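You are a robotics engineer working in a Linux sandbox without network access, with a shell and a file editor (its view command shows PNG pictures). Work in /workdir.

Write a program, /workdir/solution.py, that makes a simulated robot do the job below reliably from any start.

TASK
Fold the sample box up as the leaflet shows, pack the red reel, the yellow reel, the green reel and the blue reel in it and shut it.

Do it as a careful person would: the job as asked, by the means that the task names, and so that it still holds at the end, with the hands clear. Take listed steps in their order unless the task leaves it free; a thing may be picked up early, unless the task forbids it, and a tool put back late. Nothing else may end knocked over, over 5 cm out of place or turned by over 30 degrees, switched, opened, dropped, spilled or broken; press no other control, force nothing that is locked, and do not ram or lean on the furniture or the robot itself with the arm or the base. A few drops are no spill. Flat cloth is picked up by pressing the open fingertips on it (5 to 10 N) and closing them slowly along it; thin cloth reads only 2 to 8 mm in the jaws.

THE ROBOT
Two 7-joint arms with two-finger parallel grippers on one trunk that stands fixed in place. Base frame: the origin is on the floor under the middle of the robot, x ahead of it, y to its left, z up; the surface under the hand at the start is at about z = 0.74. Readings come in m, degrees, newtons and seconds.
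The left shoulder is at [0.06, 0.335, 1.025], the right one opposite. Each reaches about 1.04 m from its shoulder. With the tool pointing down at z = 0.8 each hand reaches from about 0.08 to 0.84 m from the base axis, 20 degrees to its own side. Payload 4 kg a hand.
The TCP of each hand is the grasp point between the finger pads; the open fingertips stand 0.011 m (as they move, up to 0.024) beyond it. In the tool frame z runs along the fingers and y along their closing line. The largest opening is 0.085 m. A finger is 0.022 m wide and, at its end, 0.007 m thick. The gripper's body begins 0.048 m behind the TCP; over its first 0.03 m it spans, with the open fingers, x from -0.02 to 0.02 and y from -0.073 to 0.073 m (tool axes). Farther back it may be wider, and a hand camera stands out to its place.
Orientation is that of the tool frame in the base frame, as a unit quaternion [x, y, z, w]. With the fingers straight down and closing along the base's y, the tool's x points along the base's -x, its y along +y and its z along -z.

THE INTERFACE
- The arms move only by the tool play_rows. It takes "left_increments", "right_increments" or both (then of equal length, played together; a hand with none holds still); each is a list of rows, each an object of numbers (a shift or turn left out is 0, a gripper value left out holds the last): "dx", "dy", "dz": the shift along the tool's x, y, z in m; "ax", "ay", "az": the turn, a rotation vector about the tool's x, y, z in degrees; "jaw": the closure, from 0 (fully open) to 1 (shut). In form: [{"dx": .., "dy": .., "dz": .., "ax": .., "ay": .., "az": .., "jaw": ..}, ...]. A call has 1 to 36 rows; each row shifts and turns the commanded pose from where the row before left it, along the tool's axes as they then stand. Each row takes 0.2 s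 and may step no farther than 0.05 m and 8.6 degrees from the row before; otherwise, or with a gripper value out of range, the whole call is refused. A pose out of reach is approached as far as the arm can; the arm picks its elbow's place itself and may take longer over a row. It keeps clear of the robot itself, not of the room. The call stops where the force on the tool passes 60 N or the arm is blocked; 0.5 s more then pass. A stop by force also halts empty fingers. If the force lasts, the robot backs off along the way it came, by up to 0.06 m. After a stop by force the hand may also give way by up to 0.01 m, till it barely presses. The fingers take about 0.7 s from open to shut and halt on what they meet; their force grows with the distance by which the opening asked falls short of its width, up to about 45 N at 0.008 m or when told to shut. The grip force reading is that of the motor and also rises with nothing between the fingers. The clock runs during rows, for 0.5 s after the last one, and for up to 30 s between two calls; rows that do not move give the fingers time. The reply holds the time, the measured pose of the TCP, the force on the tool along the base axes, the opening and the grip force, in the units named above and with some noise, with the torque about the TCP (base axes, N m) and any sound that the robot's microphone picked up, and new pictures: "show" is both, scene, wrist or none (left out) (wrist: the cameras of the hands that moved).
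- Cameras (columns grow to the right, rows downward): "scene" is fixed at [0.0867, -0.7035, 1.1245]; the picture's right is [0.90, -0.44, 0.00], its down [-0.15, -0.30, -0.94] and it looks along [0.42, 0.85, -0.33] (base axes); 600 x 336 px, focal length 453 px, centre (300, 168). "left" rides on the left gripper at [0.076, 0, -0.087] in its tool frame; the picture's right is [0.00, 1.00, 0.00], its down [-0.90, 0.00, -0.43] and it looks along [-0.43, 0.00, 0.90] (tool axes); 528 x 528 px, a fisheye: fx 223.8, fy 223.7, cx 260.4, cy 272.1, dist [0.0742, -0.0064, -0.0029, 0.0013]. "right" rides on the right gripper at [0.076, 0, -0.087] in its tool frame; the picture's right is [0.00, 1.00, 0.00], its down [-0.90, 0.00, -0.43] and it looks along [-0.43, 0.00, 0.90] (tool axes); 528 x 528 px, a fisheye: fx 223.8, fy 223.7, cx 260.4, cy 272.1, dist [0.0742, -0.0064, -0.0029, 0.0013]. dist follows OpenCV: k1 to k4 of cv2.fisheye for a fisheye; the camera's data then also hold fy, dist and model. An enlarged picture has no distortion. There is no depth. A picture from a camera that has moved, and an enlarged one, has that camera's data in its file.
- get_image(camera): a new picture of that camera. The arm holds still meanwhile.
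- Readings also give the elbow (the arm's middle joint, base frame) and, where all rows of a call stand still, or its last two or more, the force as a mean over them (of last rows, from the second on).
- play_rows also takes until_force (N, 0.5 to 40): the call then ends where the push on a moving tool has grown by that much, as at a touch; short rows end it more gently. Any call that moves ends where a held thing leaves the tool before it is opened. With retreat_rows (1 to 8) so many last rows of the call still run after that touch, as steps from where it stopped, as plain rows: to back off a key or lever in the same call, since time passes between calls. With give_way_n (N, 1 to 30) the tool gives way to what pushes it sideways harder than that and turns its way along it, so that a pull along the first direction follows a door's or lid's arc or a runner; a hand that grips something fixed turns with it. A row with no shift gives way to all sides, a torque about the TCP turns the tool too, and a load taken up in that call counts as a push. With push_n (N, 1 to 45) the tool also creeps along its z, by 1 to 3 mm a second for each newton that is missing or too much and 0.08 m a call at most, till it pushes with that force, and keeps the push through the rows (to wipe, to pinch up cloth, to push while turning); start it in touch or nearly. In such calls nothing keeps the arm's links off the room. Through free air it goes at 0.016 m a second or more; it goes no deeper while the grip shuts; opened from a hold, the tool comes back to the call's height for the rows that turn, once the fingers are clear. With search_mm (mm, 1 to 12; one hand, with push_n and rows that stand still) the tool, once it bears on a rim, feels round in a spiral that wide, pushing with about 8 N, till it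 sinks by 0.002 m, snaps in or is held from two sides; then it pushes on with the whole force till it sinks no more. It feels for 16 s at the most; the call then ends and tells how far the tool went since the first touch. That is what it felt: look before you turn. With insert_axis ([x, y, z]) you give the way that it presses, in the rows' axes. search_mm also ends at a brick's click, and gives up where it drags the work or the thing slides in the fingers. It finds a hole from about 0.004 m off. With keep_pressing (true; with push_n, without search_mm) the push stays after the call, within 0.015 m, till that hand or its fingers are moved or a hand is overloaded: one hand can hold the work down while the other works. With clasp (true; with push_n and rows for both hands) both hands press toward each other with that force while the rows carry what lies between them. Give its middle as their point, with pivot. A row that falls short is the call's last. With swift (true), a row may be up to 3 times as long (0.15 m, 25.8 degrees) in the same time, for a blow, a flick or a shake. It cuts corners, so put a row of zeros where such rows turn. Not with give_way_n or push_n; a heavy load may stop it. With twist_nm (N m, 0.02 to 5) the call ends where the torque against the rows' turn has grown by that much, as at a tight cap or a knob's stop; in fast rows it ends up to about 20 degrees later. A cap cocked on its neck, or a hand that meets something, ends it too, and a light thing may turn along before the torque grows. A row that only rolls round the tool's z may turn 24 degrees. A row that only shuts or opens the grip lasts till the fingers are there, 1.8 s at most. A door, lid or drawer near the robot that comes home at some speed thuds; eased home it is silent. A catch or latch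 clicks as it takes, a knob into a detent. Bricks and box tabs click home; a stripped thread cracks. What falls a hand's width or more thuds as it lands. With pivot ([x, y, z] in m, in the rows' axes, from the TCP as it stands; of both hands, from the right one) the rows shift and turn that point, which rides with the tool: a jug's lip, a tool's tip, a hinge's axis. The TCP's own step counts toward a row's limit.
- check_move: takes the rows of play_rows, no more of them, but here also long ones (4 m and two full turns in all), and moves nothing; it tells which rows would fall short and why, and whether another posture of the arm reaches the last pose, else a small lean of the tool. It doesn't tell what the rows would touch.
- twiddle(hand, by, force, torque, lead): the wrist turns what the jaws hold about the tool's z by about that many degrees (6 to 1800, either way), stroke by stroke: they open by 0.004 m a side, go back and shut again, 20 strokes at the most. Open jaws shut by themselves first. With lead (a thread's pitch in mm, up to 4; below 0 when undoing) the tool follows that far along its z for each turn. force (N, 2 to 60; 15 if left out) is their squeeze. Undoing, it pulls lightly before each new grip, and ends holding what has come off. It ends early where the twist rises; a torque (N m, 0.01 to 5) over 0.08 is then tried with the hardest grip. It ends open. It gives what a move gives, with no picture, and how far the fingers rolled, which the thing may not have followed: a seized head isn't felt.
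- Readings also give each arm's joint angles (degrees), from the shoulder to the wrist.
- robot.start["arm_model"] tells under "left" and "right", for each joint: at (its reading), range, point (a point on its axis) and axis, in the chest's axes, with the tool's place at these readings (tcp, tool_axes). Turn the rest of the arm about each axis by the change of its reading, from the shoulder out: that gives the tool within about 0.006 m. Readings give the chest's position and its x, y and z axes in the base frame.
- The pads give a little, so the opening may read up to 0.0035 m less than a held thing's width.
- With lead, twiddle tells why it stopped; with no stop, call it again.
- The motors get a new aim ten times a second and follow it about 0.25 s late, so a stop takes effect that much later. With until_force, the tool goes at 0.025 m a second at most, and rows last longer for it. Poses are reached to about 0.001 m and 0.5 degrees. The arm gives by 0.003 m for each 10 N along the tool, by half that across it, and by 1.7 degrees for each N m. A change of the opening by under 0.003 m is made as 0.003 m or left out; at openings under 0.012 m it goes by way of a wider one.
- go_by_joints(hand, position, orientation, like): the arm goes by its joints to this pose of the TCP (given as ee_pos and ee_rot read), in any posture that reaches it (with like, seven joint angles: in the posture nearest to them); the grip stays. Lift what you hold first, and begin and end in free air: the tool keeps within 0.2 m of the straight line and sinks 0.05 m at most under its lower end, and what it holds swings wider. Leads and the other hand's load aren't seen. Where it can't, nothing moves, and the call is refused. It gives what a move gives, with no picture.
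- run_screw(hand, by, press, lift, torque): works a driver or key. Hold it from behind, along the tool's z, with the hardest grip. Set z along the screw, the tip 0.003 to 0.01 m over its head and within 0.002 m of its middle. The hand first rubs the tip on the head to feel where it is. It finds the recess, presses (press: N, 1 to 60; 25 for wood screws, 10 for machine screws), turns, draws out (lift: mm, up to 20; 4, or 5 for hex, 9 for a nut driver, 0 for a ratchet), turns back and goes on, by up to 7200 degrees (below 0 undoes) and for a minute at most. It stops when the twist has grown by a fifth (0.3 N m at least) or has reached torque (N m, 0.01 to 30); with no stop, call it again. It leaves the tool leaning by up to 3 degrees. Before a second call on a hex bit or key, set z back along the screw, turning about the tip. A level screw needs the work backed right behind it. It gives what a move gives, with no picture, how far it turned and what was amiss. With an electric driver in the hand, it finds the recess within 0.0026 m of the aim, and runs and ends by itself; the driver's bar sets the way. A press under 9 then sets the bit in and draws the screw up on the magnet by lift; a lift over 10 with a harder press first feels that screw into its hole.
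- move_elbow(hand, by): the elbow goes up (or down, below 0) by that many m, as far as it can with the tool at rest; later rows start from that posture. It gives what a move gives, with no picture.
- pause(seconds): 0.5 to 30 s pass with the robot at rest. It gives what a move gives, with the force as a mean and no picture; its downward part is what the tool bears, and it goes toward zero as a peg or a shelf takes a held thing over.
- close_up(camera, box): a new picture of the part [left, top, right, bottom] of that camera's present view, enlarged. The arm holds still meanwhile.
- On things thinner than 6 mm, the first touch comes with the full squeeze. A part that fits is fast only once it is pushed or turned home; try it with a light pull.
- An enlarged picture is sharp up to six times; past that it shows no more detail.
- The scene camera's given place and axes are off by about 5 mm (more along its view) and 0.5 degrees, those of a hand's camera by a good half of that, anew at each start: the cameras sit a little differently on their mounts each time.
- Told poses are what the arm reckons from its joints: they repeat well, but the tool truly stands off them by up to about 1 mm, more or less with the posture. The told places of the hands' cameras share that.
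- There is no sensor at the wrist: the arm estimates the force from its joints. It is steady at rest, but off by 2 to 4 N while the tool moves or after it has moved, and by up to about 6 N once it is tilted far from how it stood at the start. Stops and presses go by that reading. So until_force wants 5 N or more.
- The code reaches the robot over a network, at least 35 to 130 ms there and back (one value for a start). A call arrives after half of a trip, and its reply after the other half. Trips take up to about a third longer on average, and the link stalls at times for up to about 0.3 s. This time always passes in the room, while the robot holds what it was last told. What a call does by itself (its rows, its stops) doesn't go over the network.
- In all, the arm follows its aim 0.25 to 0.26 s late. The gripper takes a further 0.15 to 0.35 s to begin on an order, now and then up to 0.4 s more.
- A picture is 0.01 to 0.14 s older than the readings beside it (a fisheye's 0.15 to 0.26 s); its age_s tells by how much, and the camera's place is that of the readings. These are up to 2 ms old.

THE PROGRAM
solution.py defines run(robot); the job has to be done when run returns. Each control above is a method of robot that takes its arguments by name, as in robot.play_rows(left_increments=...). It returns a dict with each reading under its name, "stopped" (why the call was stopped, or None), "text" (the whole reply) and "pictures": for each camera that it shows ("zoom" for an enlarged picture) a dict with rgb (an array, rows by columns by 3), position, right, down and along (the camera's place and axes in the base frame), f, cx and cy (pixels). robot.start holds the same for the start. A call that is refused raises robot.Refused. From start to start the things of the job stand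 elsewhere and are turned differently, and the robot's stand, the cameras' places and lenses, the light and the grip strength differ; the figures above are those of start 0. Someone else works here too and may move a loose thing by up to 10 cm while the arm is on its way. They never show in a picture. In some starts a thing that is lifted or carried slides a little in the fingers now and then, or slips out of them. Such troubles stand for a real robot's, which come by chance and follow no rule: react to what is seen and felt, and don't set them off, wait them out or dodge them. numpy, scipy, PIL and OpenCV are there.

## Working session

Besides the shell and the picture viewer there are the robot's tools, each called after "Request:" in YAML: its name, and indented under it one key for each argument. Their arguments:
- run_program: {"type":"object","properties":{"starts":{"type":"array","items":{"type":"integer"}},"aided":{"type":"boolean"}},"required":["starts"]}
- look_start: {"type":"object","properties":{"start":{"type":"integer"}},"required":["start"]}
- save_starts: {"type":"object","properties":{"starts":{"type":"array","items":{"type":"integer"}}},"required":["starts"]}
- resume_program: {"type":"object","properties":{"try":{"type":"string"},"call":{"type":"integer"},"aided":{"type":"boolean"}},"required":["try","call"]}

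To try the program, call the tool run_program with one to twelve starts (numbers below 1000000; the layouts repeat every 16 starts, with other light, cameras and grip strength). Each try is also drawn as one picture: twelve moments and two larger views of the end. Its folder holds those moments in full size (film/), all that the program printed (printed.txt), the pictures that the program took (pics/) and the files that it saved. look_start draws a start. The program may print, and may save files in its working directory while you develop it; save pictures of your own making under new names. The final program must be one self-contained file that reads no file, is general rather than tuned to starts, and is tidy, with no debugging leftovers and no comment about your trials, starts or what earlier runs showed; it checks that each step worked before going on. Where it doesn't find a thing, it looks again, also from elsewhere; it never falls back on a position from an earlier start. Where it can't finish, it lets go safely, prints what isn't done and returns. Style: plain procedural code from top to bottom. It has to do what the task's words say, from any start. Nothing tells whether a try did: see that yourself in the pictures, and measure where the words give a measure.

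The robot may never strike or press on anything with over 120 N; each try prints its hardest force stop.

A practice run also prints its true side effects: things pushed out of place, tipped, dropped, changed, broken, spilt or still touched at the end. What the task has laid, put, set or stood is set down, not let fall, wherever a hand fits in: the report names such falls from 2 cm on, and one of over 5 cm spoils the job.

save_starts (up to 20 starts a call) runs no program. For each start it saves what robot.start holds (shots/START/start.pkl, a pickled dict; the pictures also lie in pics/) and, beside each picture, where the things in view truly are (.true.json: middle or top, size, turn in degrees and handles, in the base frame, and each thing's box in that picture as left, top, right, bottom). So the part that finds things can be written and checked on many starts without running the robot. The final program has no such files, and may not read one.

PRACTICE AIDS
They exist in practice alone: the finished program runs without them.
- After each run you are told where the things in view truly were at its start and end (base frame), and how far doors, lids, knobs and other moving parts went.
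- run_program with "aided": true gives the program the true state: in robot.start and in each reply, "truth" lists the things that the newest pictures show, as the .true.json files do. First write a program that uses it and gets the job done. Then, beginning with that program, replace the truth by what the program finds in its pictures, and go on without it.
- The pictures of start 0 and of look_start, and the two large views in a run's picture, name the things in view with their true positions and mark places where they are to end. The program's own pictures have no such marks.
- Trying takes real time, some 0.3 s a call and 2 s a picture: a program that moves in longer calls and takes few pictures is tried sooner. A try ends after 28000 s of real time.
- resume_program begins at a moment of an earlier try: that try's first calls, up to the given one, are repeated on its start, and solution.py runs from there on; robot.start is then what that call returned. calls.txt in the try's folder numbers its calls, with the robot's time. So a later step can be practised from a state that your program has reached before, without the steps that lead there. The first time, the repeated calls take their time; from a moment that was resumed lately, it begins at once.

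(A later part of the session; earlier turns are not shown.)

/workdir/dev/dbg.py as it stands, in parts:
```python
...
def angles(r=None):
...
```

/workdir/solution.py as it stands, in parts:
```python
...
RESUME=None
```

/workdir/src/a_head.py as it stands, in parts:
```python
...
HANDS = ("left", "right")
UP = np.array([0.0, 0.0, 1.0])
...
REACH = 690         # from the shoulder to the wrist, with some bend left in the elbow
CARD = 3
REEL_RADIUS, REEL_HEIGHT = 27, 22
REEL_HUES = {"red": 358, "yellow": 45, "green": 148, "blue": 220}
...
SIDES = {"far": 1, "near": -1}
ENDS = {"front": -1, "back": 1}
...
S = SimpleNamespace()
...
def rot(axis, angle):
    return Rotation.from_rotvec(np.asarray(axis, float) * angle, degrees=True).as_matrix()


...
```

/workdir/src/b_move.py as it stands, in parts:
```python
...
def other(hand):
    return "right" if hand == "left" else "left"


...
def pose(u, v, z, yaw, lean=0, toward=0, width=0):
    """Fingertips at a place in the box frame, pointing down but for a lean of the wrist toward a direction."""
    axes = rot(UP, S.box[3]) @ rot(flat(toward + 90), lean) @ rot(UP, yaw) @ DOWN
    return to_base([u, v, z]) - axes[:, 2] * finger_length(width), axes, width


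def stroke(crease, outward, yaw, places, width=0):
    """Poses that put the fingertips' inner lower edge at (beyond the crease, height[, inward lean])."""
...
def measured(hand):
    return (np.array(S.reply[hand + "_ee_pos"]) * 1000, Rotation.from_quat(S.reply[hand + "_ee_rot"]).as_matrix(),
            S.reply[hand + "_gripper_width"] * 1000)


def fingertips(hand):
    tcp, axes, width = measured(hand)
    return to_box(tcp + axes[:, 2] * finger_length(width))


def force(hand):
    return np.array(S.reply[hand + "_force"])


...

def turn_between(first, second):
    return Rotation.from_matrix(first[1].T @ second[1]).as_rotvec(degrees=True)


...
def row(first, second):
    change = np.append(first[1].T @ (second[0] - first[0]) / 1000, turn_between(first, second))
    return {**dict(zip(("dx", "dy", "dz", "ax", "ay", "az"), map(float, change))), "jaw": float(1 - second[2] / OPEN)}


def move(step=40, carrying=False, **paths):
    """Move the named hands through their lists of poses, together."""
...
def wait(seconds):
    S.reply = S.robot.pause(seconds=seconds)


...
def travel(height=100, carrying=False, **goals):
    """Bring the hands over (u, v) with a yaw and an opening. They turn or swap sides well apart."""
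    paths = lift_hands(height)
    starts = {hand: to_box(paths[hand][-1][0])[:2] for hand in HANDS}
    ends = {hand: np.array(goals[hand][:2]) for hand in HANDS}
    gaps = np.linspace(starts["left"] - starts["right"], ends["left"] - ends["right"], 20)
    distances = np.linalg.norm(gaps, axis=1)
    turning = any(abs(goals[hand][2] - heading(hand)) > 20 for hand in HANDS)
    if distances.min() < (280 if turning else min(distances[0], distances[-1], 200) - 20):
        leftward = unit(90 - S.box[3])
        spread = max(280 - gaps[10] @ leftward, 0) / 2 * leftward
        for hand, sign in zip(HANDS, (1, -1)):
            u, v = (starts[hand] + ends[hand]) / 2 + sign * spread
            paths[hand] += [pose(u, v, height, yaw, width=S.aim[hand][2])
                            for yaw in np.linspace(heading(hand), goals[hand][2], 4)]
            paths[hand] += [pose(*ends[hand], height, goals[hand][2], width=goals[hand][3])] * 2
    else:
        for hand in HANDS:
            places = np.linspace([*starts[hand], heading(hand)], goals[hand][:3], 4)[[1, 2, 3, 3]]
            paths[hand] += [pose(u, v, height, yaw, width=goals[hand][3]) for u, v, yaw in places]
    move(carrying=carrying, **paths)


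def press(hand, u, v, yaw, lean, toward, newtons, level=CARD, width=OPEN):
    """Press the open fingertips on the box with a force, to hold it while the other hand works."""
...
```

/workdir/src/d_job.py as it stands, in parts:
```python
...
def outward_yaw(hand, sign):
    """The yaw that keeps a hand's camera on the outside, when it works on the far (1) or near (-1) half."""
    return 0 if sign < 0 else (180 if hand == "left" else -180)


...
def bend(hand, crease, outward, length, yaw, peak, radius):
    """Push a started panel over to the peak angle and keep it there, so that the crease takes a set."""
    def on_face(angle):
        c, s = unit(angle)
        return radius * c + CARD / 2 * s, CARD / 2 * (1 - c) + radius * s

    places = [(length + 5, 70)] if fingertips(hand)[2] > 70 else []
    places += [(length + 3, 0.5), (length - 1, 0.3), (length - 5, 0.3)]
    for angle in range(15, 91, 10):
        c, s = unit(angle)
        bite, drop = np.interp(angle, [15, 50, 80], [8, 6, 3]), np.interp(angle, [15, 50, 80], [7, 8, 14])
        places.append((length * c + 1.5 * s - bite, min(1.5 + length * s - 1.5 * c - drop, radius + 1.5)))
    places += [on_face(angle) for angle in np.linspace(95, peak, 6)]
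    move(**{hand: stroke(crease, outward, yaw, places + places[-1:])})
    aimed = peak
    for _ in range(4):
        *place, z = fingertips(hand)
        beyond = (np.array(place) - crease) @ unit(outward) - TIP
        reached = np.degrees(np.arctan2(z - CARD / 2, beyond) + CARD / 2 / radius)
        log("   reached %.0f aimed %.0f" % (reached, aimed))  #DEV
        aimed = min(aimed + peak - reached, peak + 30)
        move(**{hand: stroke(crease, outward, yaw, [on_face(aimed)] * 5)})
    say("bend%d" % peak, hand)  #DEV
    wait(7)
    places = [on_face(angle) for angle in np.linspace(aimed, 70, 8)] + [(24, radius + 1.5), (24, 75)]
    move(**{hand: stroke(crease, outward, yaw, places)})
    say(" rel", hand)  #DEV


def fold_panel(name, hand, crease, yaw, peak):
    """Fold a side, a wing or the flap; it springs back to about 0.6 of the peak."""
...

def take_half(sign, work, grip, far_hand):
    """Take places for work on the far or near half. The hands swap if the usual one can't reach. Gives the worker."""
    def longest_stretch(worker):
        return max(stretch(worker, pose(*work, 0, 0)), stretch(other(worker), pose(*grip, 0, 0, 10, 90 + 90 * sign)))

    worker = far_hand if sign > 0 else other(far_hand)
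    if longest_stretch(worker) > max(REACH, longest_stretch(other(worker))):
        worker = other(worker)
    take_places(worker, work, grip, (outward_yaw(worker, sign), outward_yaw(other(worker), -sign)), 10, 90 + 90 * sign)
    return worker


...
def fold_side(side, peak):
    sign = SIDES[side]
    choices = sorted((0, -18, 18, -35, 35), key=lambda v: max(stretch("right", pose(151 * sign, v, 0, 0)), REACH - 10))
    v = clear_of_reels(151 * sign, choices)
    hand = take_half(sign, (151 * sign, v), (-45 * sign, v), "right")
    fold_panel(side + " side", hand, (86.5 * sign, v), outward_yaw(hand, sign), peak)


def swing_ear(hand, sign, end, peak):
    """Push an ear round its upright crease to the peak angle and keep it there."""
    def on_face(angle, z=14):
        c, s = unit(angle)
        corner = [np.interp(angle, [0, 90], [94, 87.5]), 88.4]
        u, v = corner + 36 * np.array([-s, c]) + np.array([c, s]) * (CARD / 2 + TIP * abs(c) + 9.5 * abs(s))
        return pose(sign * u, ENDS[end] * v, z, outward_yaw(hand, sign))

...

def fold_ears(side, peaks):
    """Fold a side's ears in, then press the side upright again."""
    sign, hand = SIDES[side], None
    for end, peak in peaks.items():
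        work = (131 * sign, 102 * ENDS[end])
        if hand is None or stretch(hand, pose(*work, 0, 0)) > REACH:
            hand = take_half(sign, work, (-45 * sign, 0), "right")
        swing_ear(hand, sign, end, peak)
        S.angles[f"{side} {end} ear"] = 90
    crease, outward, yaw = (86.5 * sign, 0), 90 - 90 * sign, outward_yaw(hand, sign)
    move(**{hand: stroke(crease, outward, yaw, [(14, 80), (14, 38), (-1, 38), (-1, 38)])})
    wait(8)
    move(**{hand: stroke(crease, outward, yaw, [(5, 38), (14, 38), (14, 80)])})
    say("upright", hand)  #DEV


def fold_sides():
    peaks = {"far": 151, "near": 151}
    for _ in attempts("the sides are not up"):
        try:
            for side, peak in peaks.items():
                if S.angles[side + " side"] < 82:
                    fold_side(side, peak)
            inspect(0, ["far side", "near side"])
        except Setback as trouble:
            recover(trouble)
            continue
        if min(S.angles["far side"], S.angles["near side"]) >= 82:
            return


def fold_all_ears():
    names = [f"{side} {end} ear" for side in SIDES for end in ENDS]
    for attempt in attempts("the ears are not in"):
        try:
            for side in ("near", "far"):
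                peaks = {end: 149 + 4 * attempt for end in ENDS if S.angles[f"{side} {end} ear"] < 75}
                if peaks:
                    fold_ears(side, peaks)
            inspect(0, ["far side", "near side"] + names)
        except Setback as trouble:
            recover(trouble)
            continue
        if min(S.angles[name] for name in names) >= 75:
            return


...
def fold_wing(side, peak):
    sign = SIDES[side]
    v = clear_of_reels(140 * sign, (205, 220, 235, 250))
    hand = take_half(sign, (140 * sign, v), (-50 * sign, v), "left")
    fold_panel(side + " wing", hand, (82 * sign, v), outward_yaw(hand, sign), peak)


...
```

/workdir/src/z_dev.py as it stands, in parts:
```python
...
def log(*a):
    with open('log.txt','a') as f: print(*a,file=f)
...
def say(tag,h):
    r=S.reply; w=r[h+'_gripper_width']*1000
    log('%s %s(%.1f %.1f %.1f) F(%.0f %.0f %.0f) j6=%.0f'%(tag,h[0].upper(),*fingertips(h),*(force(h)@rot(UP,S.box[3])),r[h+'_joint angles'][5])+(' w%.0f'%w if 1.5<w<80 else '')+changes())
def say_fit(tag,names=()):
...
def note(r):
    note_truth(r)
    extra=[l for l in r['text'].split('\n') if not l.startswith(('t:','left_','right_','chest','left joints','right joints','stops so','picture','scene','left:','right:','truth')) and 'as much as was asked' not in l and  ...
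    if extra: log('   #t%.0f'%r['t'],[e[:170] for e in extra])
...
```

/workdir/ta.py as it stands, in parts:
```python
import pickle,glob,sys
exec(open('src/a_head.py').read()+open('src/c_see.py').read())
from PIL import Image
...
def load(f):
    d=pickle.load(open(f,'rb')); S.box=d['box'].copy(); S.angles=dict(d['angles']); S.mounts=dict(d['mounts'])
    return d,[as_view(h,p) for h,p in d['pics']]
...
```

Request:
run_program:
  starts: [7,0]
  aided: true

```text
start 7: the program ran to its end; ended at 217 s after 83 calls; force stops 0; side effects: none; picture: runs/052_start7/film.png
truly, at the start (base frame, m): sample box middle [0.371, 0.014, 0.741], turned -8.0 degrees; red reel middle [0.618, 0.178, 0.751], turned 93.0 degrees; sample box inside top [0.372, 0.016, 0.743], turned -8.0 degrees; yellow reel middle [0.621, 0.096, 0.751], turned -72.0 degrees; green reel middle [0.604, -0.005, 0.751], turned 173.0 degrees; blue reel middle [0.554, -0.167, 0.751], turned -87.0 degrees; sample box right lid wing middle [0.502, 0.227, 0.741], turned to 0.0 degrees (shut 90.0, open 0.0); sample box right back ear middle [0.497, 0.113, 0.741], turned to 0.0 degrees (shut 90.0, open 0.0); sample box lid middle [0.402, 0.238, 0.741], turned to 0.0 degrees (shut 90.0, open 0.0); sample box back wall middle [0.387, 0.129, 0.741], turned to -0.0 degrees (shut 90.0, open 0.0); sample box lid flap middle [0.417, 0.343, 0.741], turned to 0.0 degrees (shut 90.0, open 0.0); sample box right side middle [0.481, -0.001, 0.741], turned to 0.0 degrees (shut 90.0, open 0.0); sample box left lid wing middle [0.303, 0.255, 0.741], turned to 0.0 degrees (shut 90.0, open 0.0); sample box left back ear middle [0.278, 0.143, 0.741], turned to 0.0 degrees (shut 90.0, open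 0.0); sample box right front ear middle [0.465, -0.118, 0.741], turned to -0.0 degrees (shut 90.0, open 0.0); alcohol bottle middle [0.325, -0.345, 0.783], turned -90.0 degrees
truly, at the end (base frame, m): sample box middle [0.372, 0.014, 0.741], turned -8.0 degrees; red reel middle [0.618, 0.178, 0.751], turned 93.0 degrees; sample box inside top [0.372, 0.016, 0.743], turned -8.0 degrees; yellow reel middle [0.621, 0.096, 0.751], turned -72.0 degrees; green reel middle [0.604, -0.005, 0.751], turned 173.0 degrees; blue reel middle [0.554, -0.167, 0.751], turned -87.0 degrees; sample box right side middle [0.457, 0.002, 0.766], turned to 91.9 degrees (shut 90.0, open 0.0); sample box right back ear middle [0.443, 0.095, 0.765], turned to 86.1 degrees (shut 90.0, open 0.0); sample box right front ear middle [0.415, -0.083, 0.765], turned to 86.4 degrees (shut 90.0, open 0.0); alcohol bottle middle [0.325, -0.345, 0.783], turned -90.0 degrees; sample box inner wall middle [0.347, -0.154, 0.742], turned to -0.0 degrees (shut 90.0, open 0.0); sample box back wall middle [0.389, 0.129, 0.742], turned to 0.1 degrees (shut 90.0, open 0.0); sample box front wall middle [0.355, -0.1, 0.742], turned to 0.0 degrees (shut 90.0, open 0.0); needle case middle [0.325, -0.415, 0.775], turned -90.0 degrees; sample box left front ear middle [0.303, -0.066, 0.765], turned to 88.0 degrees (shut 90.0, open 0.0); sample box left back ear middle [0.327, 0.111, 0.765], turned to 87.8 degrees (shut 90.0, open 0.0)
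truly, parts that move: sample box right lid wing turns from 90 (shut) to 0 (open) degrees: 0 at the start, 0 to 0 on the way, 0 at the end; sample box right back ear turns from 90 (shut) to 0 (open) degrees: 0 at the start, -66.5 to 145.6 on the way, 86.1 at the end; sample box lid turns from 90 (shut) to 0 (open) degrees: 0 at the start, -0.2 to 0 on the way, -0.2 at the end; sample box back wall turns from 90 (shut) to 0 (open) degrees: -0 at the start, -0 to 0.3 on the way, 0.1 at the end; sample box lid flap turns from 90 (shut) to 0 (open) degrees: 0 at the start, 0 to 0 on the way, 0 at the end; sample box right side turns from 90 (shut) to 0 (open) degrees: 0 at the start, 0 to 157 on the way, 91.9 at the end; sample box left lid wing turns from 90 (shut) to 0 (open) degrees: 0 at the start, 0 to 0 on the way, 0 at the end; sample box left back ear turns from 90 (shut) to 0 (open) degrees: 0 at the start, -50.9 to 147.7 on the way, 87.8 at the end

start 0: the program crashed; ended at 132 s after 61 calls; force stops 0; side effects: none; picture: runs/052_start0/film.png
truly, at the start (base frame, m): sample box middle [0.367, -0.054, 0.741], turned 9.0 degrees; red reel middle [0.508, 0.183, 0.751], turned 90.0 degrees; sample box inside top [0.366, -0.052, 0.743], turned 9.0 degrees; yellow reel middle [0.581, 0.046, 0.751], turned -98.0 degrees; green reel middle [0.58, -0.049, 0.751], turned 155.0 degrees; blue reel middle [0.583, -0.174, 0.751], turned 90.0 degrees; sample box right back ear middle [0.457, 0.078, 0.741], turned to 0.0 degrees (shut 90.0, open 0.0); sample box right lid wing middle [0.428, 0.189, 0.741], turned to 0.0 degrees (shut 90.0, open 0.0); sample box right front ear middle [0.495, -0.152, 0.741], turned to -0.0 degrees (shut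 90.0, open 0.0); sample box inner wall middle [0.394, -0.222, 0.741], turned to 0.0 degrees (shut 90.0, open 0.0); sample box wall top middle [0.39, -0.195, 0.741], turned to -0.0 degrees (shut 90.0, open 0.0); sample box front wall middle [0.385, -0.168, 0.741], turned to -0.0 degrees (shut 90.0, open 0.0); sample box right side middle [0.476, -0.036, 0.741], turned to 0.0 degrees (shut 90.0, open 0.0); sample box lid middle [0.33, 0.169, 0.741], turned to 0.0 degrees (shut 90.0, open 0.0); sample box back wall middle [0.348, 0.06, 0.741], turned to -0.0 degrees (shut 90.0, open 0.0); box leaflet middle [0.768, 0.021, 0.873], turned -93.0 degrees
truly, at the end (base frame, m): sample box middle [0.367, -0.054, 0.741], turned 9.0 degrees; red reel middle [0.508, 0.183, 0.751], turned 90.0 degrees; sample box inside top [0.367, -0.052, 0.743], turned 9.0 degrees; yellow reel middle [0.581, 0.046, 0.751], turned -98.0 degrees; green reel middle [0.58, -0.049, 0.751], turned 155.0 degrees; blue reel middle [0.583, -0.174, 0.751], turned 90.0 degrees; sample box right side middle [0.451, -0.04, 0.766], turned to 92.9 degrees (shut 90.0, open 0.0); sample box left side middle [0.279, -0.068, 0.766], turned to 84.1 degrees (shut 90.0, open 0.0); sample box left back ear middle [0.25, 0.041, 0.764], turned to -24.8 degrees (shut 90.0, open 0.0); sample box right front ear middle [0.486, -0.148, 0.766], turned to -36.1 degrees (shut 90.0, open 0.0); sample box left front ear middle [0.322, -0.152, 0.768], turned to 86.4 degrees (shut 90.0, open 0.0); sample box front wall middle [0.386, -0.168, 0.742], turned to 0.0 degrees (shut 90.0, open 0.0); sample box right back ear middle [0.449, 0.071, 0.766], turned to -36.1 degrees (shut 90.0, open 0.0); sample box wall top middle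 [0.39, -0.195, 0.742], turned to 0.0 degrees (shut 90.0, open 0.0); sample box back wall middle [0.349, 0.061, 0.742], turned to 0.1 degrees (shut 90.0, open 0.0); sample box inner wall middle [0.394, -0.222, 0.742], turned to -0.0 degrees (shut 90.0, open 0.0)
truly, parts that move: sample box right back ear turns from 90 (shut) to 0 (open) degrees: 0 at the start, -66.1 to 0.1 on the way, -36.1 at the end; sample box right lid wing turns from 90 (shut) to 0 (open) degrees: 0 at the start, 0 to 0 on the way, 0 at the end; sample box right front ear turns from 90 (shut) to 0 (open) degrees: -0 at the start, -66.1 to -0 on the way, -36.1 at the end; sample box inner wall turns from 90 (shut) to 0 (open) degrees: 0 at the start, 0 to 0 on the way, -0 at the end; sample box wall top turns from 90 (shut) to 0 (open) degrees: -0 at the start, -0 to -0 on the way, 0 at the end; sample box front wall turns from 90 (shut) to 0 (open) degrees: -0 at the start, -0 to -0 on the way, 0 at the end; sample box right side turns from 90 (shut) to 0 (open) degrees: 0 at the start, 0 to 156.7 on the way, 92.9 at the end; sample box lid turns from 90 (shut) to 0 (open) degrees: 0 at the start, 0 to 0 on the way, 0 at the end
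trying again: a hand fell short of its aim
Traceback (most recent call last):
  File "solution.py", line 731, in fold_all_ears
    fold_ears(side, peaks)
    ~~~~~~~~~^^^^^^^^^^^^^
  File "solution.py", line 700, in fold_ears
    swing_ear(hand, sign, end, peak)
    ~~~~~~~~~^^^^^^^^^^^^^^^^^^^^^^^
  File "solution.py", line 686, in swing_ear
    move(**{hand: [on_face(-45, 80), on_face(-45)] + [on_face(angle) for angle in (*np.linspace(-30, peak, 15), peak)]})
    ~~~~^^^^^^^^^^^^^^^^^^^^^^^^^^^^^^^^^^^^^^^^^^^^^^^^^^^^^^^^^^^^^^^^^^^^^^^^^^^^^^^^^^^^^^^^^^^^^^^^^^^^^^^^^^^^^^^^
  File "solution.py", line 207, in move
    raise Setback("a hand fell short of its aim")
<run_path>.Setback: a hand fell short of its aim

During handling of the above exception, another exception occurred:

Traceback (most recent call last):
  File "solution.py", line 964, in run
    step()
    ~~~~^^
  File "solution.py", line 734, in fold_all_ears
    recover(trouble)
    ~~~~~~~^^^^^^^^^
  File "solution.py", line 566, in recover
    raise Unfinished("the box was lost from sight")
<run_path>.Unfinished: the box was lost from sight
```

```bash
cd /workdir; for d in runs/052*; do echo $d; cat $d/log.txt; tail -5 $d/printed.txt; done
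```

```text
runs/052_start0
== survey t=0
survey fit 934/938 0.21 err(-0.7 -0.3 0.5)   box(367 -54 741 9)
== pull_nearer t=9
== fold_sides t=9
look fit 389/495 0.73 err(-1.0 -0.6 0.5)  
press L(-44.8 -1.1 3.7) F(-2 5 42) j6=42
crack R(129.9 -0.3 37.0) F(13 -1 6) j6=45 FS=50
   reached 138 aimed 151
   reached 145 aimed 164
   reached 149 aimed 170
   reached 157 aimed 172
bend151 R(67.1 0.6 16.1) F(1 -2 9) j6=38 FFE=-66 FS=157 FBE=-66
 rel R(121.0 0.5 75.2) F(-1 1 -0) j6=52 FFE=-36 FS=93 FBE=-36
look fit 394/530 0.68 err(-0.1 -0.2 0.5)  
press R(45.2 0.4 3.6) F(-3 -1 40) j6=44
crack L(-132.7 0.1 31.8) F(-20 4 9) j6=46 NS=41
   reached 141 aimed 151
   reached 148 aimed 161
   reached 151 aimed 164
   reached 152 aimed 164
bend151 L(-67.0 -1.2 18.8) F(-4 2 13) j6=46 NFE=-44 NBE=-44 NS=151
 rel L(-120.8 0.3 74.6) F(-0 1 1) j6=51 NFE=-25 NBE=-25 NS=90
inspect fit 158/198 0.32 err(-0.8 -1.0 0.5) FS:92/93 NS:90/90 
== fold_all_ears t=91
look fit 329/531 0.81 err(-0.3 -0.3 0.4)  
press R(45.3 0.5 3.4) F(-4 -2 42) j6=44
ear L(-54.6 -65.5 15.4) F(1 -1 1) j6=50 NFE=145 NS=87
 rel L(-59.6 -113.8 81.4) F(-0 -0 0) j6=60 NFE=86 NS=84
   #t126 ["left hand out of reach, approached as far as the arm can: row 4 (row 4: the arm would meet the robot's body; short by 0.004 m and 0.0 degrees)"]
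SETBACK a hand fell short of its aim
   #t129 ["left hand out of reach, approached as far as the arm can: row 6 (row 6: the arm would meet the robot's body; short by 0.029 m and 0.0 degrees)"]
   #t131 ["left hand out of reach, approached as far as the arm can: row 3 (row 3: the arm would meet the robot's body; short by 0.036 m and 0.0 degrees)"]
   #t132 ["left hand out of reach, approached as far as the arm can: row 3 (row 3: the arm would meet the robot's body; short by 0.036 m and 0.0 degrees)"]
    recover(trouble)
    ~~~~~~~^^^^^^^^^
  File "solution.py", line 566, in recover
    raise Unfinished("the box was lost from sight")
<run_path>.Unfinished: the box was lost from sight
runs/052_start7
== survey t=0
survey fit 891/909 0.40 err(-0.3 0.0 0.2)   box(371 14 741 -8)
== pull_nearer t=10
== fold_sides t=10
look fit 396/498 0.68 err(0.1 0.4 0.2)  
press L(-45.8 -0.0 3.8) F(-3 5 42) j6=31
crack R(130.5 -0.7 35.7) F(14 -2 9) j6=48 FS=48
   reached 139 aimed 151
   reached 146 aimed 163
   reached 149 aimed 169
   reached 154 aimed 171
bend151 R(67.4 -0.3 15.8) F(2 -3 13) j6=42 FFE=-63 FBE=-63 FS=156
 rel R(120.7 -0.5 74.8) F(-1 1 0) j6=54 FFE=-37 FBE=-37 FS=94
look fit 403/525 0.55 err(-0.2 0.5 0.1)  
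press R(44.7 -0.5 3.2) F(-1 -1 40) j6=46
crack L(-133.6 2.6 29.1) F(-25 5 12) j6=38 box(373 14 741 -8) NS=38
   reached 143 aimed 151
   reached 148 aimed 159
   reached 150 aimed 162
   reached 152 aimed 163
bend151 L(-67.8 0.3 18.2) F(-5 1 16) j6=40 NFE=-41 NS=150 NBE=-41
 rel L(-122.8 0.2 75.6) F(-1 2 2) j6=44 NFE=-26 NS=91 NBE=-26
inspect fit 152/183 0.40 err(-0.1 1.2 -0.3) FS:93/94 NS:91/91 
== fold_all_ears t=91
look fit 355/535 0.80 err(0.4 0.6 -0.3)  
press R(44.7 -0.4 3.3) F(-4 -3 41) j6=46
ear L(-56.3 -64.6 14.4) F(-0 1 2) j6=46 NFE=148 NS=87
 rel L(-61.3 -113.4 80.3) F(-2 -0 0) j6=50 NFE=88 NS=84
ear L(-56.2 66.1 14.3) F(0 3 1) j6=24 NS=88 NBE=148
 rel L(-61.5 114.9 80.4) F(-1 1 1) j6=34 NS=86 NBE=88
upright L(-112.4 0.6 80.3) F(0 -0 2) j6=36 NS=91
look fit 393/520 0.63 err(-0.8 1.0 -0.4)  
press L(-45.3 0.8 3.8) F(-0 3 44) j6=13
ear R(54.6 -65.8 14.3) F(1 0 1) j6=34 FFE=146 FS=89
 rel R(59.8 -114.9 79.9) F(0 -1 1) j6=41 FFE=86 FS=87
ear R(54.6 64.3 13.6) F(-0 -0 1) j6=47 FBE=146
 rel R(59.1 113.5 79.3) F(0 1 1) j6=61 FBE=86
upright R(110.9 -0.3 79.7) F(-1 -0 2) j6=54 FS=92
inspect fit 198/200 0.34 err(-0.2 1.4 -0.3) FS:92/92 NS:91/91 FFE:88/86 FBE:86/86 NFE:90/88 NBE:89/88 
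```

View /workdir/runs/052_start0/film.png

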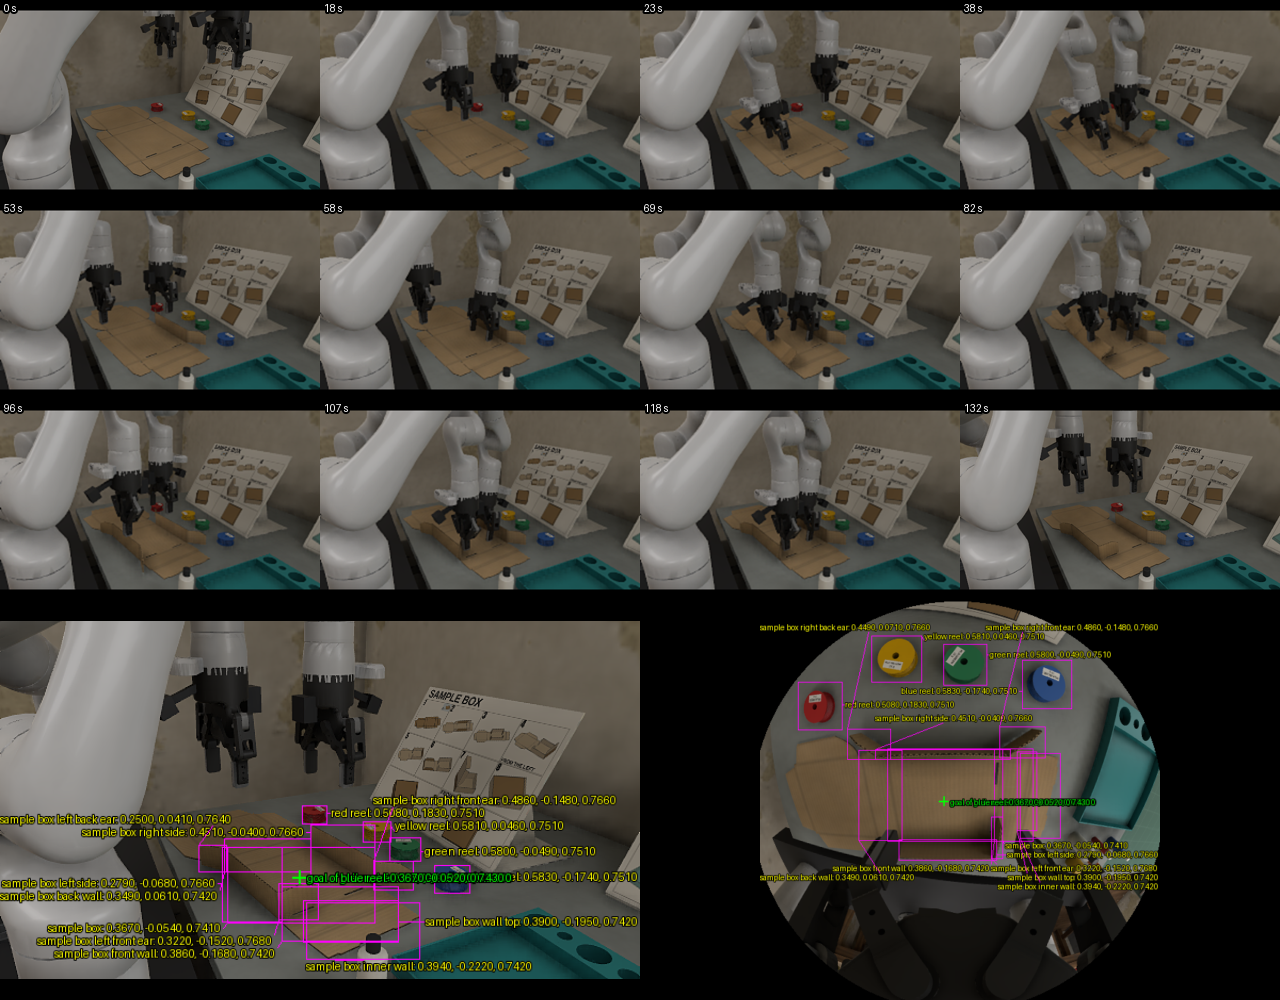

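```bash
cd /workdir && tail -8 runs/052_start0/calls.txt | cut -c1-300; cat t5.py | head -40; python - <<'E'
import pickle
s=pickle.load(open('/workdir/shots/0/start.pkl','rb'))
print(s['arm_model']['left']); print(s.keys())
E
```

```text
54 107.0 s play_rows
55 117.5 s pause
56 121.6 s play_rows
57 125.9 s play_rows
58 127.1 s play_rows
59 128.8 s play_rows
60 131.0 s play_rows
61 132.1 s play_rows
import numpy as np
B={0:(.367,-.054,9),1:(.427,.02,-11),2:(.358,0,-4),3:(.434,.025,11),4:(.389,-.105,13),5:(.366,-.037,16),6:(.378,-.068,-11),7:(.371,.014,-8),8:(.376,-.035,5),9:(.435,-.053,30),10:(.441,-.039,14),11:(.427,-.003,-13),12:(.612,.008,-9),13:(.357,-.071,-11),14:(.411,.006,-8),15:(.377,-.04,-10)}
K=[('Rside','R',151,0,334,0),('RearB','R',131,102,348,0),('Lhold','L',-99,0,316,0),('Lside','L',-151,0,334,0),('LearB','L',-131,102,348,0),('Rfront','R',0,-209,334,0),('Lhf','L',0,176,290,0),
('Rwing','R',140,205,334,1),('Lhw','L',-55,205,321,1),('Lwing','L',-140,205,334,1),('Rhw','R',55,205,321,1),('Lflap','L',0,371,334,1),('Rpinch','R',50,305,330,1),('Llid','L',0,311,460,1),('Ltop','L',0,111,540,1),('Lend','L',0,-12,380,1),('Rpin','R',0,-229,340,1)]
print('        '+' '.join('%6s'%k[0] for k in K))
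for i,(x,y,a) in B.items():
    c,s=np.cos(np.radians(a)),np.sin(np.radians(a))
    def D(k,d):
        u,v=k[2]/1000,(k[3]-d*k[5])/1000
        return np.linalg.norm([x+c*u-s*v-.06,y+s*u+c*v-(.335 if k[1]=='L' else -.335),.74+k[4]/1000-1.025])
    d=0
    while d<150 and max(D(k,d) for k in K if k[5] and k[1]=='R')>0.69: d+=5
    print('%2d d%3d '%(i,d)+' '.join('%6.2f'%D(k,d) for k in K))
{'at': [2.14, 32.45, -32.82, 79.32, 17.66, 73.34, 144.07], 'range': [[-175.0, 175.0], [-126.0, 126.0], [-175.0, 175.0], [2.0, 145.0], [-175.0, 175.0], [-117.0, 117.0], [-175.0, 175.0]], 'point': [[0.06, 0.33, -0.1284], [0.0602, 0.3354, 0.0], [0.1732, 0.3375, 0.1775], [0.2829, 0.3281, 0.3569], [0.4415, 0.2057, 0.299], [0.5236, 0.146, 0.2687], [0.5235, 0.1458, 0.1012]], 'axis': [[0.0, 0.0, -1.0], [0.0374, 0.9993, 0.0], [0.5362, -0.0201, 0.8439], [0.4885, 0.8227, -0.2908], [0.7759, -0.5621, -0.2866], [0.5866, 0.8099, -0.0003], [-0.0001, -0.0003, -1.0]], 'slides': [False, False, False, False, False, False, False], 'tcp': [0.5235, 0.1457, -0.0408], 'tool_axes': [[-1.0, -0.0003, 0.0001], [-0.0003, 1.0, -0.0003], [-0.0001, -0.0003, -1.0]]}
dict_keys(['stopped', 'text', 't', 'left_ee_pos', 'left_ee_rot', 'left_force', 'left_moment', 'left_gripper_width', 'left_finger_force', 'left_joint angles', 'left_elbow', 'right_ee_pos', 'right_ee_rot', 'right_force', 'right_moment', 'right_gripper_width', 'right_finger_force', 'right_joint angles', 'right_elbow', 'chest position', 'chest axes', 'pictures', 'arm_model'])
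```

```bash
cd /workdir && cat > dev/x1.py <<'E'

def chk(hand, poses, tag=''):
    seq=[S.aim[hand]]+poses
    try: r=S.robot.check_move(**{hand+'_increments':[row(a,b) for a,b in zip(seq,seq[1:])]})
    except Exception as e: log(tag,'refused',e); return
    log(tag,r['text'][:330].replace('\n',' | '), [k for k in r if k not in ('text',)][:6] if tag=='first' else '')
def joints():
    for h in HANDS: log(h,S.reply[h+'_joint angles'],S.reply[h+'_elbow'],S.reply[h+'_ee_pos'])
def run(robot):
    S.robot,S.reply=robot,robot.start
    vars(S).update(pickle.loads(RESUME[1]))
    S.aim={h:measured(h) for h in HANDS}
    joints()
    chk('left',[pose(-131,102,80,0)],'first')
    for yaw in (0,45,90,180):
        for z in (80,14):
            chk('left',[pose(-131,102,80,yaw),pose(-131,102,z,yaw)],'yaw%d z%d'%(yaw,z))
    chk('left',[pose(-60,0,80,0),pose(-60,102,80,0),pose(-131,102,80,0),pose(-131,102,14,0)],'around')
    chk('left',[pose(-60,0,80,0),pose(-131,102,80,0,10,0),pose(-131,102,14,0,10,0)],'lean')
    for u in (-100,-130,-160):
      for v in (-100,0,100):
        chk('left',[pose(u,v,80,0)],'u%d v%d'%(u,v))
E
./mk2 dev from=052_start0:fold_all_ears extra=dev/x1.py
```

```text
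/workdir/runs/052_start0 resume at call [['44', '90.9', 's', 'play_rows'], ['45', '91.0', 's', 'get_image']]
```

Request:
resume_program:
  try: "052_start0"
  call: 56

```text
start 0: the program ran to its end; ended at 123 s after 20 calls; force stops 0; side effects: sample box is still touched; picture: runs/053_start0/film.png
truly, at the start (base frame, m): sample box middle [0.367, -0.054, 0.741], turned 9.0 degrees; red reel middle [0.508, 0.183, 0.751], turned 90.0 degrees; sample box inside top [0.366, -0.052, 0.743], turned 9.0 degrees; yellow reel middle [0.581, 0.046, 0.751], turned -98.0 degrees; green reel middle [0.58, -0.049, 0.751], turned 155.0 degrees; blue reel middle [0.583, -0.174, 0.751], turned 90.0 degrees; sample box right back ear middle [0.457, 0.078, 0.741], turned to 0.0 degrees (shut 90.0, open 0.0); sample box right lid wing middle [0.428, 0.189, 0.741], turned to 0.0 degrees (shut 90.0, open 0.0); sample box right front ear middle [0.495, -0.152, 0.741], turned to -0.0 degrees (shut 90.0, open 0.0); sample box inner wall middle [0.394, -0.222, 0.741], turned to 0.0 degrees (shut 90.0, open 0.0); sample box wall top middle [0.39, -0.195, 0.741], turned to -0.0 degrees (shut 90.0, open 0.0); sample box front wall middle [0.385, -0.168, 0.741], turned to -0.0 degrees (shut 90.0, open 0.0); sample box right side middle [0.476, -0.036, 0.741], turned to 0.0 degrees (shut 90.0, open 0.0); sample box lid middle [0.33, 0.169, 0.741], turned to 0.0 degrees (shut 90.0, open 0.0); sample box back wall middle [0.348, 0.06, 0.741], turned to -0.0 degrees (shut 90.0, open 0.0); box leaflet middle [0.768, 0.021, 0.873], turned -93.0 degrees
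truly, at the end (base frame, m): sample box middle [0.367, -0.054, 0.741], turned 9.0 degrees; red reel middle [0.508, 0.183, 0.751], turned 90.0 degrees; sample box inside top [0.367, -0.052, 0.743], turned 9.0 degrees; yellow reel middle [0.581, 0.046, 0.751], turned -98.0 degrees; green reel middle [0.58, -0.049, 0.751], turned 155.0 degrees; blue reel middle [0.583, -0.174, 0.751], turned 90.0 degrees; sample box right side middle [0.451, -0.04, 0.766], turned to 92.9 degrees (shut 90.0, open 0.0); sample box left front ear middle [0.323, -0.152, 0.768], turned to 86.4 degrees (shut 90.0, open 0.0); sample box front wall middle [0.386, -0.168, 0.742], turned to 0.0 degrees (shut 90.0, open 0.0); sample box wall top middle [0.39, -0.195, 0.742], turned to 0.0 degrees (shut 90.0, open 0.0); sample box right back ear middle [0.45, 0.071, 0.766], turned to -36.1 degrees (shut 90.0, open 0.0); sample box back wall middle [0.349, 0.061, 0.741], turned to 0.2 degrees (shut 90.0, open 0.0); sample box right front ear middle [0.486, -0.148, 0.766], turned to -36.1 degrees (shut 90.0, open 0.0); sample box inner wall middle [0.395, -0.222, 0.742], turned to -0.0 degrees (shut 90.0, open 0.0); sample box left side middle [0.279, -0.068, 0.766], turned to 84.1 degrees (shut 90.0, open 0.0); alcohol bottle middle [0.325, -0.345, 0.783], turned -90.0 degrees
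truly, parts that move: sample box right back ear turns from 90 (shut) to 0 (open) degrees: 0 at the start, -66.1 to 0.1 on the way, -36.1 at the end; sample box right lid wing turns from 90 (shut) to 0 (open) degrees: 0 at the start, 0 to 0 on the way, 0 at the end; sample box right front ear turns from 90 (shut) to 0 (open) degrees: -0 at the start, -66.1 to -0 on the way, -36.1 at the end; sample box inner wall turns from 90 (shut) to 0 (open) degrees: 0 at the start, 0 to 0 on the way, -0 at the end; sample box wall top turns from 90 (shut) to 0 (open) degrees: -0 at the start, -0 to -0 on the way, 0 at the end; sample box front wall turns from 90 (shut) to 0 (open) degrees: -0 at the start, -0 to -0 on the way, 0 at the end; sample box right side turns from 90 (shut) to 0 (open) degrees: 0 at the start, 0 to 156.7 on the way, 92.9 at the end; sample box lid turns from 90 (shut) to 0 (open) degrees: 0 at the start, 0 to 0 on the way, 0 at the end
```

```bash
cd /workdir && ./lg
```

```text
left [68.1, 46.2, 11.4, 75.2, -9.5, 59.5, 115.5] [0.179, 0.0491, 1.3149] [0.3262, -0.1764, 0.8451]
right [26.4, 48.1, -15.3, 96.4, 10.4, 44.4, -36.0] [0.3419, -0.196, 1.307] [0.4133, -0.0463, 0.7543]
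first left hand would fall short: row 1 (row 1: the arm would meet the robot's body; short by 0.075 m and 0.0 degrees; another posture of the arm reaches the last pose) ['stopped', 'left hand would fall short', 'pictures']
yaw0 z80 left hand would fall short: row 1, 2 (row 1: the arm would meet the robot's body; short by 0.075 m and 0.0 degrees; another posture of the arm reaches the last pose) 
yaw0 z14 left hand would fall short: row 1, 2 (row 1: the arm would meet the robot's body; short by 0.075 m and 0.0 degrees; another posture of the arm reaches the last pose) 
yaw45 z80 every row is in reach 
yaw45 z14 left hand would fall short: row 2 (row 2: the arm would meet the robot's body; short by 0.01 m and 0.0 degrees; another posture of the arm reaches the last pose) 
yaw90 z80 every row is in reach 
yaw90 z14 left hand would fall short: row 2 (row 2: the arm would meet the robot's body; short by 0.021 m and 0.0 degrees; another posture of the arm reaches the last pose) 
yaw180 z80 left hand would fall short: row 1, 2 (row 1: joint 6, 7 at its end (1 is at the shoulder); short by 0.044 m and 37.0 degrees; another posture of the arm reaches the last pose) 
yaw180 z14 left hand would fall short: row 1, 2 (row 1: joint 6, 7 at its end (1 is at the shoulder); short by 0.044 m and 37.0 degrees; another posture of the arm reaches the last pose) 
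around left hand would fall short: row 1, 2, 3, 4 (row 1: the arm would meet the other arm; short by 0.113 m and 0.0 degrees; another posture of the arm reaches the last pose) 
lean left hand would fall short: row 1, 2, 3 (row 1: the arm would meet the other arm; short by 0.113 m and 0.0 degrees; another posture of the arm reaches the last pose) 
u-100 v-100 every row is in reach 
u-100 v0 every row is in reach 
u-100 v100 left hand would fall short: row 1 (row 1: the arm would meet the other arm; short by 0.217 m and 0.0 degrees; another posture of the arm reaches the last pose) 
u-130 v-100 left hand would fall short: row 1 (row 1: the arm would meet the other arm; short by 0.033 m and 0.0 degrees; another posture of the arm reaches the last pose) 
u-130 v0 every row is in reach 
u-130 v100 left hand would fall short: row 1 (row 1: the arm would meet the robot's body; short by 0.073 m and 0.0 degrees; another posture of the arm reaches the last pose) 
u-160 v-100 left hand would fall short: row 1 (row 1: the arm would meet the other arm; short by 0.011 m and 0.0 degrees; no clear posture reaches the last pose from here; it does with the tool turned by [-15.0, -3.0, 0.0] degrees about the base axes) 
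u-160 v0 every row is in reach 
u-160 v100 every row is in reach 
```

```bash
cd /workdir && python - <<'E'
s=open('src/b_move.py').read()
s=s.replace('''def turn_between(first, second):''','''def arm_at(hand, joints):
    """The TCP, the tool's axes, and how far the elbow is swung outward from straight up, at these joint angles."""
    model, chest = S.robot.start["arm_model"][hand], np.array(S.robot.start["chest axes"]).T
    axes, origin, points = chest, np.array(S.robot.start["chest position"]), []
    for at, point, axis, angle in zip(model["at"], model["point"], model["axis"], joints):
        points.append(origin + axes @ point)
        axes = axes @ rot(axis, angle - at)
        origin = points[-1] - axes @ point
    upper, line = points[3] - points[1], points[5] - points[1]
    outward = np.cross(UP, line) * (1 if hand == "left" else -1)
    upward = np.cross(line, np.cross(UP, line)) / np.linalg.norm(line)
    swing = np.degrees(np.arctan2(upper @ outward, upper @ upward))
    return 1000 * (origin + axes @ model["tcp"]), axes @ np.array(model["tool_axes"]).T, swing


def set_elbow(hand):
    """Swing the elbow outward, away from the trunk and the other arm; that also keeps the wrist bent."""
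    joints = np.array(S.reply[hand + "_joint angles"])
    now = arm_at(hand, joints)
    if abs(now[2] - ELBOW_OUT) < 8:
        return

    def misfit(joints):
        posture = arm_at(hand, joints)
        return np.concatenate([posture[0] - now[0], turn_between(posture, now), [posture[2] - swing]])

    for swing in np.linspace(now[2], ELBOW_OUT, 6):
        joints = least_squares(misfit, joints).x
    tcp, axes, _ = S.aim[hand]
    try:
        S.reply = S.robot.go_by_joints(hand=hand, position=list(tcp / 1000), like=list(joints),
                                       orientation=list(Rotation.from_matrix(axes).as_quat()))
        note(S.reply)  #DEV
        log("   elbow", hand, "%.0f -> %.0f" % (now[2], arm_at(hand, S.reply[hand + "_joint angles"])[2]), np.round(joints), S.reply[hand + "_joint angles"], "t%.0f" % S.reply["t"])  #DEV
    except S.robot.Refused as refusal:
        print("the elbow stays where it is:", refusal)


def turn_between(first, second):''')
s=s.replace('''    move(carrying=carrying, **paths)
''','''    move(carrying=carrying, **paths)
    for hand in HANDS:
        set_elbow(hand)
''')
open('src/b_move.py','w').write(s)
s=open('src/a_head.py').read()
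s=s.replace("CARD = 3\n","ELBOW_OUT = 30\nCARD = 3\n")
open('src/a_head.py','w').write(s)
s=open('src/z_dev.py').read()
s=s.replace("j6=%.0f'%(tag,h[0].upper(),*fingertips(h),*(force(h)@rot(UP,S.box[3])),r[h+'_joint angles'][5])","j6=%.0f sw=%.0f'%(tag,h[0].upper(),*fingertips(h),*(force(h)@rot(UP,S.box[3])),r[h+'_joint angles'][5],arm_at(h,r[h+'_joint angles'])[2])")
open('src/z_dev.py','w').write(s)
E
python - <<'E'
import pickle
exec(open('/workdir/src/a_head.py').read()+open('/workdir/src/b_move.py').read())
s=pickle.load(open('/workdir/shots/0/start.pkl','rb')); S.robot=SimpleNamespace(start=s)
print(arm_at('left',[68.1, 46.2, 11.4, 75.2, -9.5, 59.5, 115.5])); print(arm_at('right',[26.4, 48.1, -15.3, 96.4, 10.4, 44.4, -36.0]))
for h in HANDS: print(arm_at(h,s[h+'_joint angles'])[2], s['arm_model'][h]['axis'][0])
E
```

```text
(array([ 327.26617598, -176.47577628,  845.34747869]), array([[-9.87079007e-01, -1.60234284e-01,  5.10497611e-04],
       [-1.60234436e-01,  9.87079138e-01, -2.21990554e-04],
       [-4.68420918e-04, -3.00951447e-04, -9.99999895e-01]]), np.float64(-7.517228922361248))
(array([413.47338534, -45.3714586 , 754.43673591]), array([[ 0.97594897,  0.16386775, -0.14378762],
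       [ 0.16256358, -0.98647781, -0.02085841],
       [-0.14526131, -0.00301801, -0.98939077]]), np.float64(12.224610949452567))
19.736111983341477 [0.0, 0.0, -1.0]
33.70407313081135 [0.0, 0.0, 1.0]
```

```bash
cd /workdir && python - <<'E'
s=open('src/d_job.py').read()
a=s.index('def fold_ears(side, peaks):'); b=s.index('def fold_sides():')
s=s[:a]+'''def fold_ear(side, end, peak):
    """Fold an ear in; that leans its side outward, so after the second ear the side is pressed upright again."""
    sign = SIDES[side]
    usual = "left" if end == "back" else "right"
    hand = take_half(sign, (131 * sign, 102 * ENDS[end]), (-45 * sign, 0), usual)
    swing_ear(hand, sign, end, peak)
    S.angles[f"{side} {end} ear"] = 90
    if min(S.angles[f"{side} {end} ear"] for end in ENDS) > 45:
        crease, outward, yaw = (86.5 * sign, 0), 90 - 90 * sign, outward_yaw(hand, sign)
        move(**{hand: stroke(crease, outward, yaw, [(14, 80), (14, 38), (-1, 38), (-1, 38)])})
        wait(8)
        move(**{hand: stroke(crease, outward, yaw, [(5, 38), (14, 38), (14, 80)])})
        say("upright", hand)  #DEV


'''+s[b:]
s=s.replace('''            for side in ("near", "far"):
                peaks = {end: 149 + 4 * attempt for end in ENDS if S.angles[f"{side} {end} ear"] < 75}
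                if peaks:
                    fold_ears(side, peaks)
''','''            for side, end in (("near", "back"), ("far", "back"), ("near", "front"), ("far", "front")):
                if S.angles[f"{side} {end} ear"] < 75:
                    fold_ear(side, end, 149 + 4 * attempt)
''')
s=s.replace('def take_half(sign, work, grip, far_hand):','def take_half(sign, work, grip, worker):')
s=s.replace('''    worker = far_hand if sign > 0 else other(far_hand)
''','')
s=s.replace('''(-45 * sign, v), "right")
    fold_panel(side + " side"''','''(-45 * sign, v), "right" if sign > 0 else "left")
    fold_panel(side + " side"''')
s=s.replace('''(-50 * sign, v), "left")''','''(-50 * sign, v), "left" if sign > 0 else "right")''')
s=s.replace('''        aimed = min(aimed + peak - reached, peak + 30)
''','''        if reached > peak - 2.5:
            break
        aimed = min(aimed + peak - reached, peak + 30)
''')
s=s.replace("[on_face(-45, 80), on_face(-45)] + [on_face(angle) for angle in (*np.linspace(-30, peak, 15), peak)]","[on_face(-55, 80), on_face(-55)] + [on_face(angle) for angle in (*np.linspace(-40, peak, 16), peak)]")
s=s.replace("    wait(7)\n","    wait(9)\n")
open('src/d_job.py','w').write(s)
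E
./mk2 dev
```

```text
(no output)
```

Request:
run_program:
  starts: [0]
  aided: true

```text
start 0: the program crashed; ended at 518 s after 212 calls; force stops 0; side effects: none; picture: runs/054_start0/film.png
truly, at the start (base frame, m): sample box middle [0.367, -0.054, 0.741], turned 9.0 degrees; red reel middle [0.508, 0.183, 0.751], turned 90.0 degrees; sample box inside top [0.366, -0.052, 0.743], turned 9.0 degrees; yellow reel middle [0.581, 0.046, 0.751], turned -98.0 degrees; green reel middle [0.58, -0.049, 0.751], turned 155.0 degrees; blue reel middle [0.583, -0.174, 0.751], turned 90.0 degrees; sample box right back ear middle [0.457, 0.078, 0.741], turned to 0.0 degrees (shut 90.0, open 0.0); sample box right lid wing middle [0.428, 0.189, 0.741], turned to 0.0 degrees (shut 90.0, open 0.0); sample box right front ear middle [0.495, -0.152, 0.741], turned to -0.0 degrees (shut 90.0, open 0.0); sample box inner wall middle [0.394, -0.222, 0.741], turned to 0.0 degrees (shut 90.0, open 0.0); sample box wall top middle [0.39, -0.195, 0.741], turned to -0.0 degrees (shut 90.0, open 0.0); sample box front wall middle [0.385, -0.168, 0.741], turned to -0.0 degrees (shut 90.0, open 0.0); sample box right side middle [0.476, -0.036, 0.741], turned to 0.0 degrees (shut 90.0, open 0.0); sample box lid middle [0.33, 0.169, 0.741], turned to 0.0 degrees (shut 90.0, open 0.0); sample box back wall middle [0.348, 0.06, 0.741], turned to -0.0 degrees (shut 90.0, open 0.0); box leaflet middle [0.768, 0.021, 0.873], turned -93.0 degrees
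truly, at the end (base frame, m): sample box middle [0.366, -0.056, 0.742], turned 9.0 degrees; red reel middle [0.508, 0.183, 0.751], turned 90.0 degrees; sample box inside top [0.366, -0.054, 0.743], turned 9.0 degrees; yellow reel middle [0.581, 0.046, 0.751], turned -98.0 degrees; green reel middle [0.58, -0.049, 0.751], turned 155.0 degrees; blue reel middle [0.583, -0.174, 0.751], turned 90.0 degrees; sample box inner wall middle [0.381, -0.151, 0.791], turned to 62.7 degrees (shut 90.0, open 0.0); sample box wall top middle [0.385, -0.175, 0.782], turned to 53.8 degrees (shut 90.0, open 0.0); sample box right front ear middle [0.436, -0.135, 0.765], turned to 88.3 degrees (shut 90.0, open 0.0); sample box front wall middle [0.383, -0.161, 0.76], turned to 51.3 degrees (shut 90.0, open 0.0); sample box right lid wing middle [0.409, 0.183, 0.76], turned to 97.1 degrees (shut 90.0, open 0.0); sample box left front ear middle [0.324, -0.153, 0.765], turned to 88.4 degrees (shut 90.0, open 0.0); sample box lid middle [0.331, 0.167, 0.741], turned to 0.1 degrees (shut 90.0, open 0.0); sample box right side middle [0.451, -0.043, 0.766], turned to 91.3 degrees (shut 90.0, open 0.0); sample box right back ear middle [0.411, 0.042, 0.765], turned to 86.6 degrees (shut 90.0, open 0.0); sample box back wall middle [0.348, 0.058, 0.742], turned to -0.1 degrees (shut 90.0, open 0.0)
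truly, parts that move: sample box right back ear turns from 90 (shut) to 0 (open) degrees: 0 at the start, -68.1 to 145.6 on the way, 86.6 at the end; sample box right lid wing turns from 90 (shut) to 0 (open) degrees: 0 at the start, 0 to 162.4 on the way, 97.1 at the end; sample box right front ear turns from 90 (shut) to 0 (open) degrees: -0 at the start, -68.1 to 146.1 on the way, 88.3 at the end; sample box inner wall turns from 90 (shut) to 0 (open) degrees: 0 at the start, 0 to 106.7 on the way, 62.7 at the end; sample box wall top turns from 90 (shut) to 0 (open) degrees: -0 at the start, -0 to 98.9 on the way, 53.8 at the end; sample box front wall turns from 90 (shut) to 0 (open) degrees: -0 at the start, -0 to 90.5 on the way, 51.3 at the end; sample box right side turns from 90 (shut) to 0 (open) degrees: 0 at the start, 0 to 157.6 on the way, 91.3 at the end; sample box lid turns from 90 (shut) to 0 (open) degrees: 0 at the start, -0.1 to 0.1 on the way, 0.1 at the end
trying again: the box was not seen
trying again: the box was not seen
trying again: the box was not seen
trying again: the box was not seen
Traceback (most recent call last):
  File "solution.py", line 1004, in run
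    step()
    ~~~~^^
  File "solution.py", line 852, in fold_lid_parts
    for attempt in attempts("the lid's wings and flap are not up"):
                   ~~~~~~~~^^^^^^^^^^^^^^^^^^^^^^^^^^^^^^^^^^^^^^^
  File "solution.py", line 594, in attempts
    raise Unfinished(what)
<run_path>.Unfinished: the lid's wings and flap are not up
```

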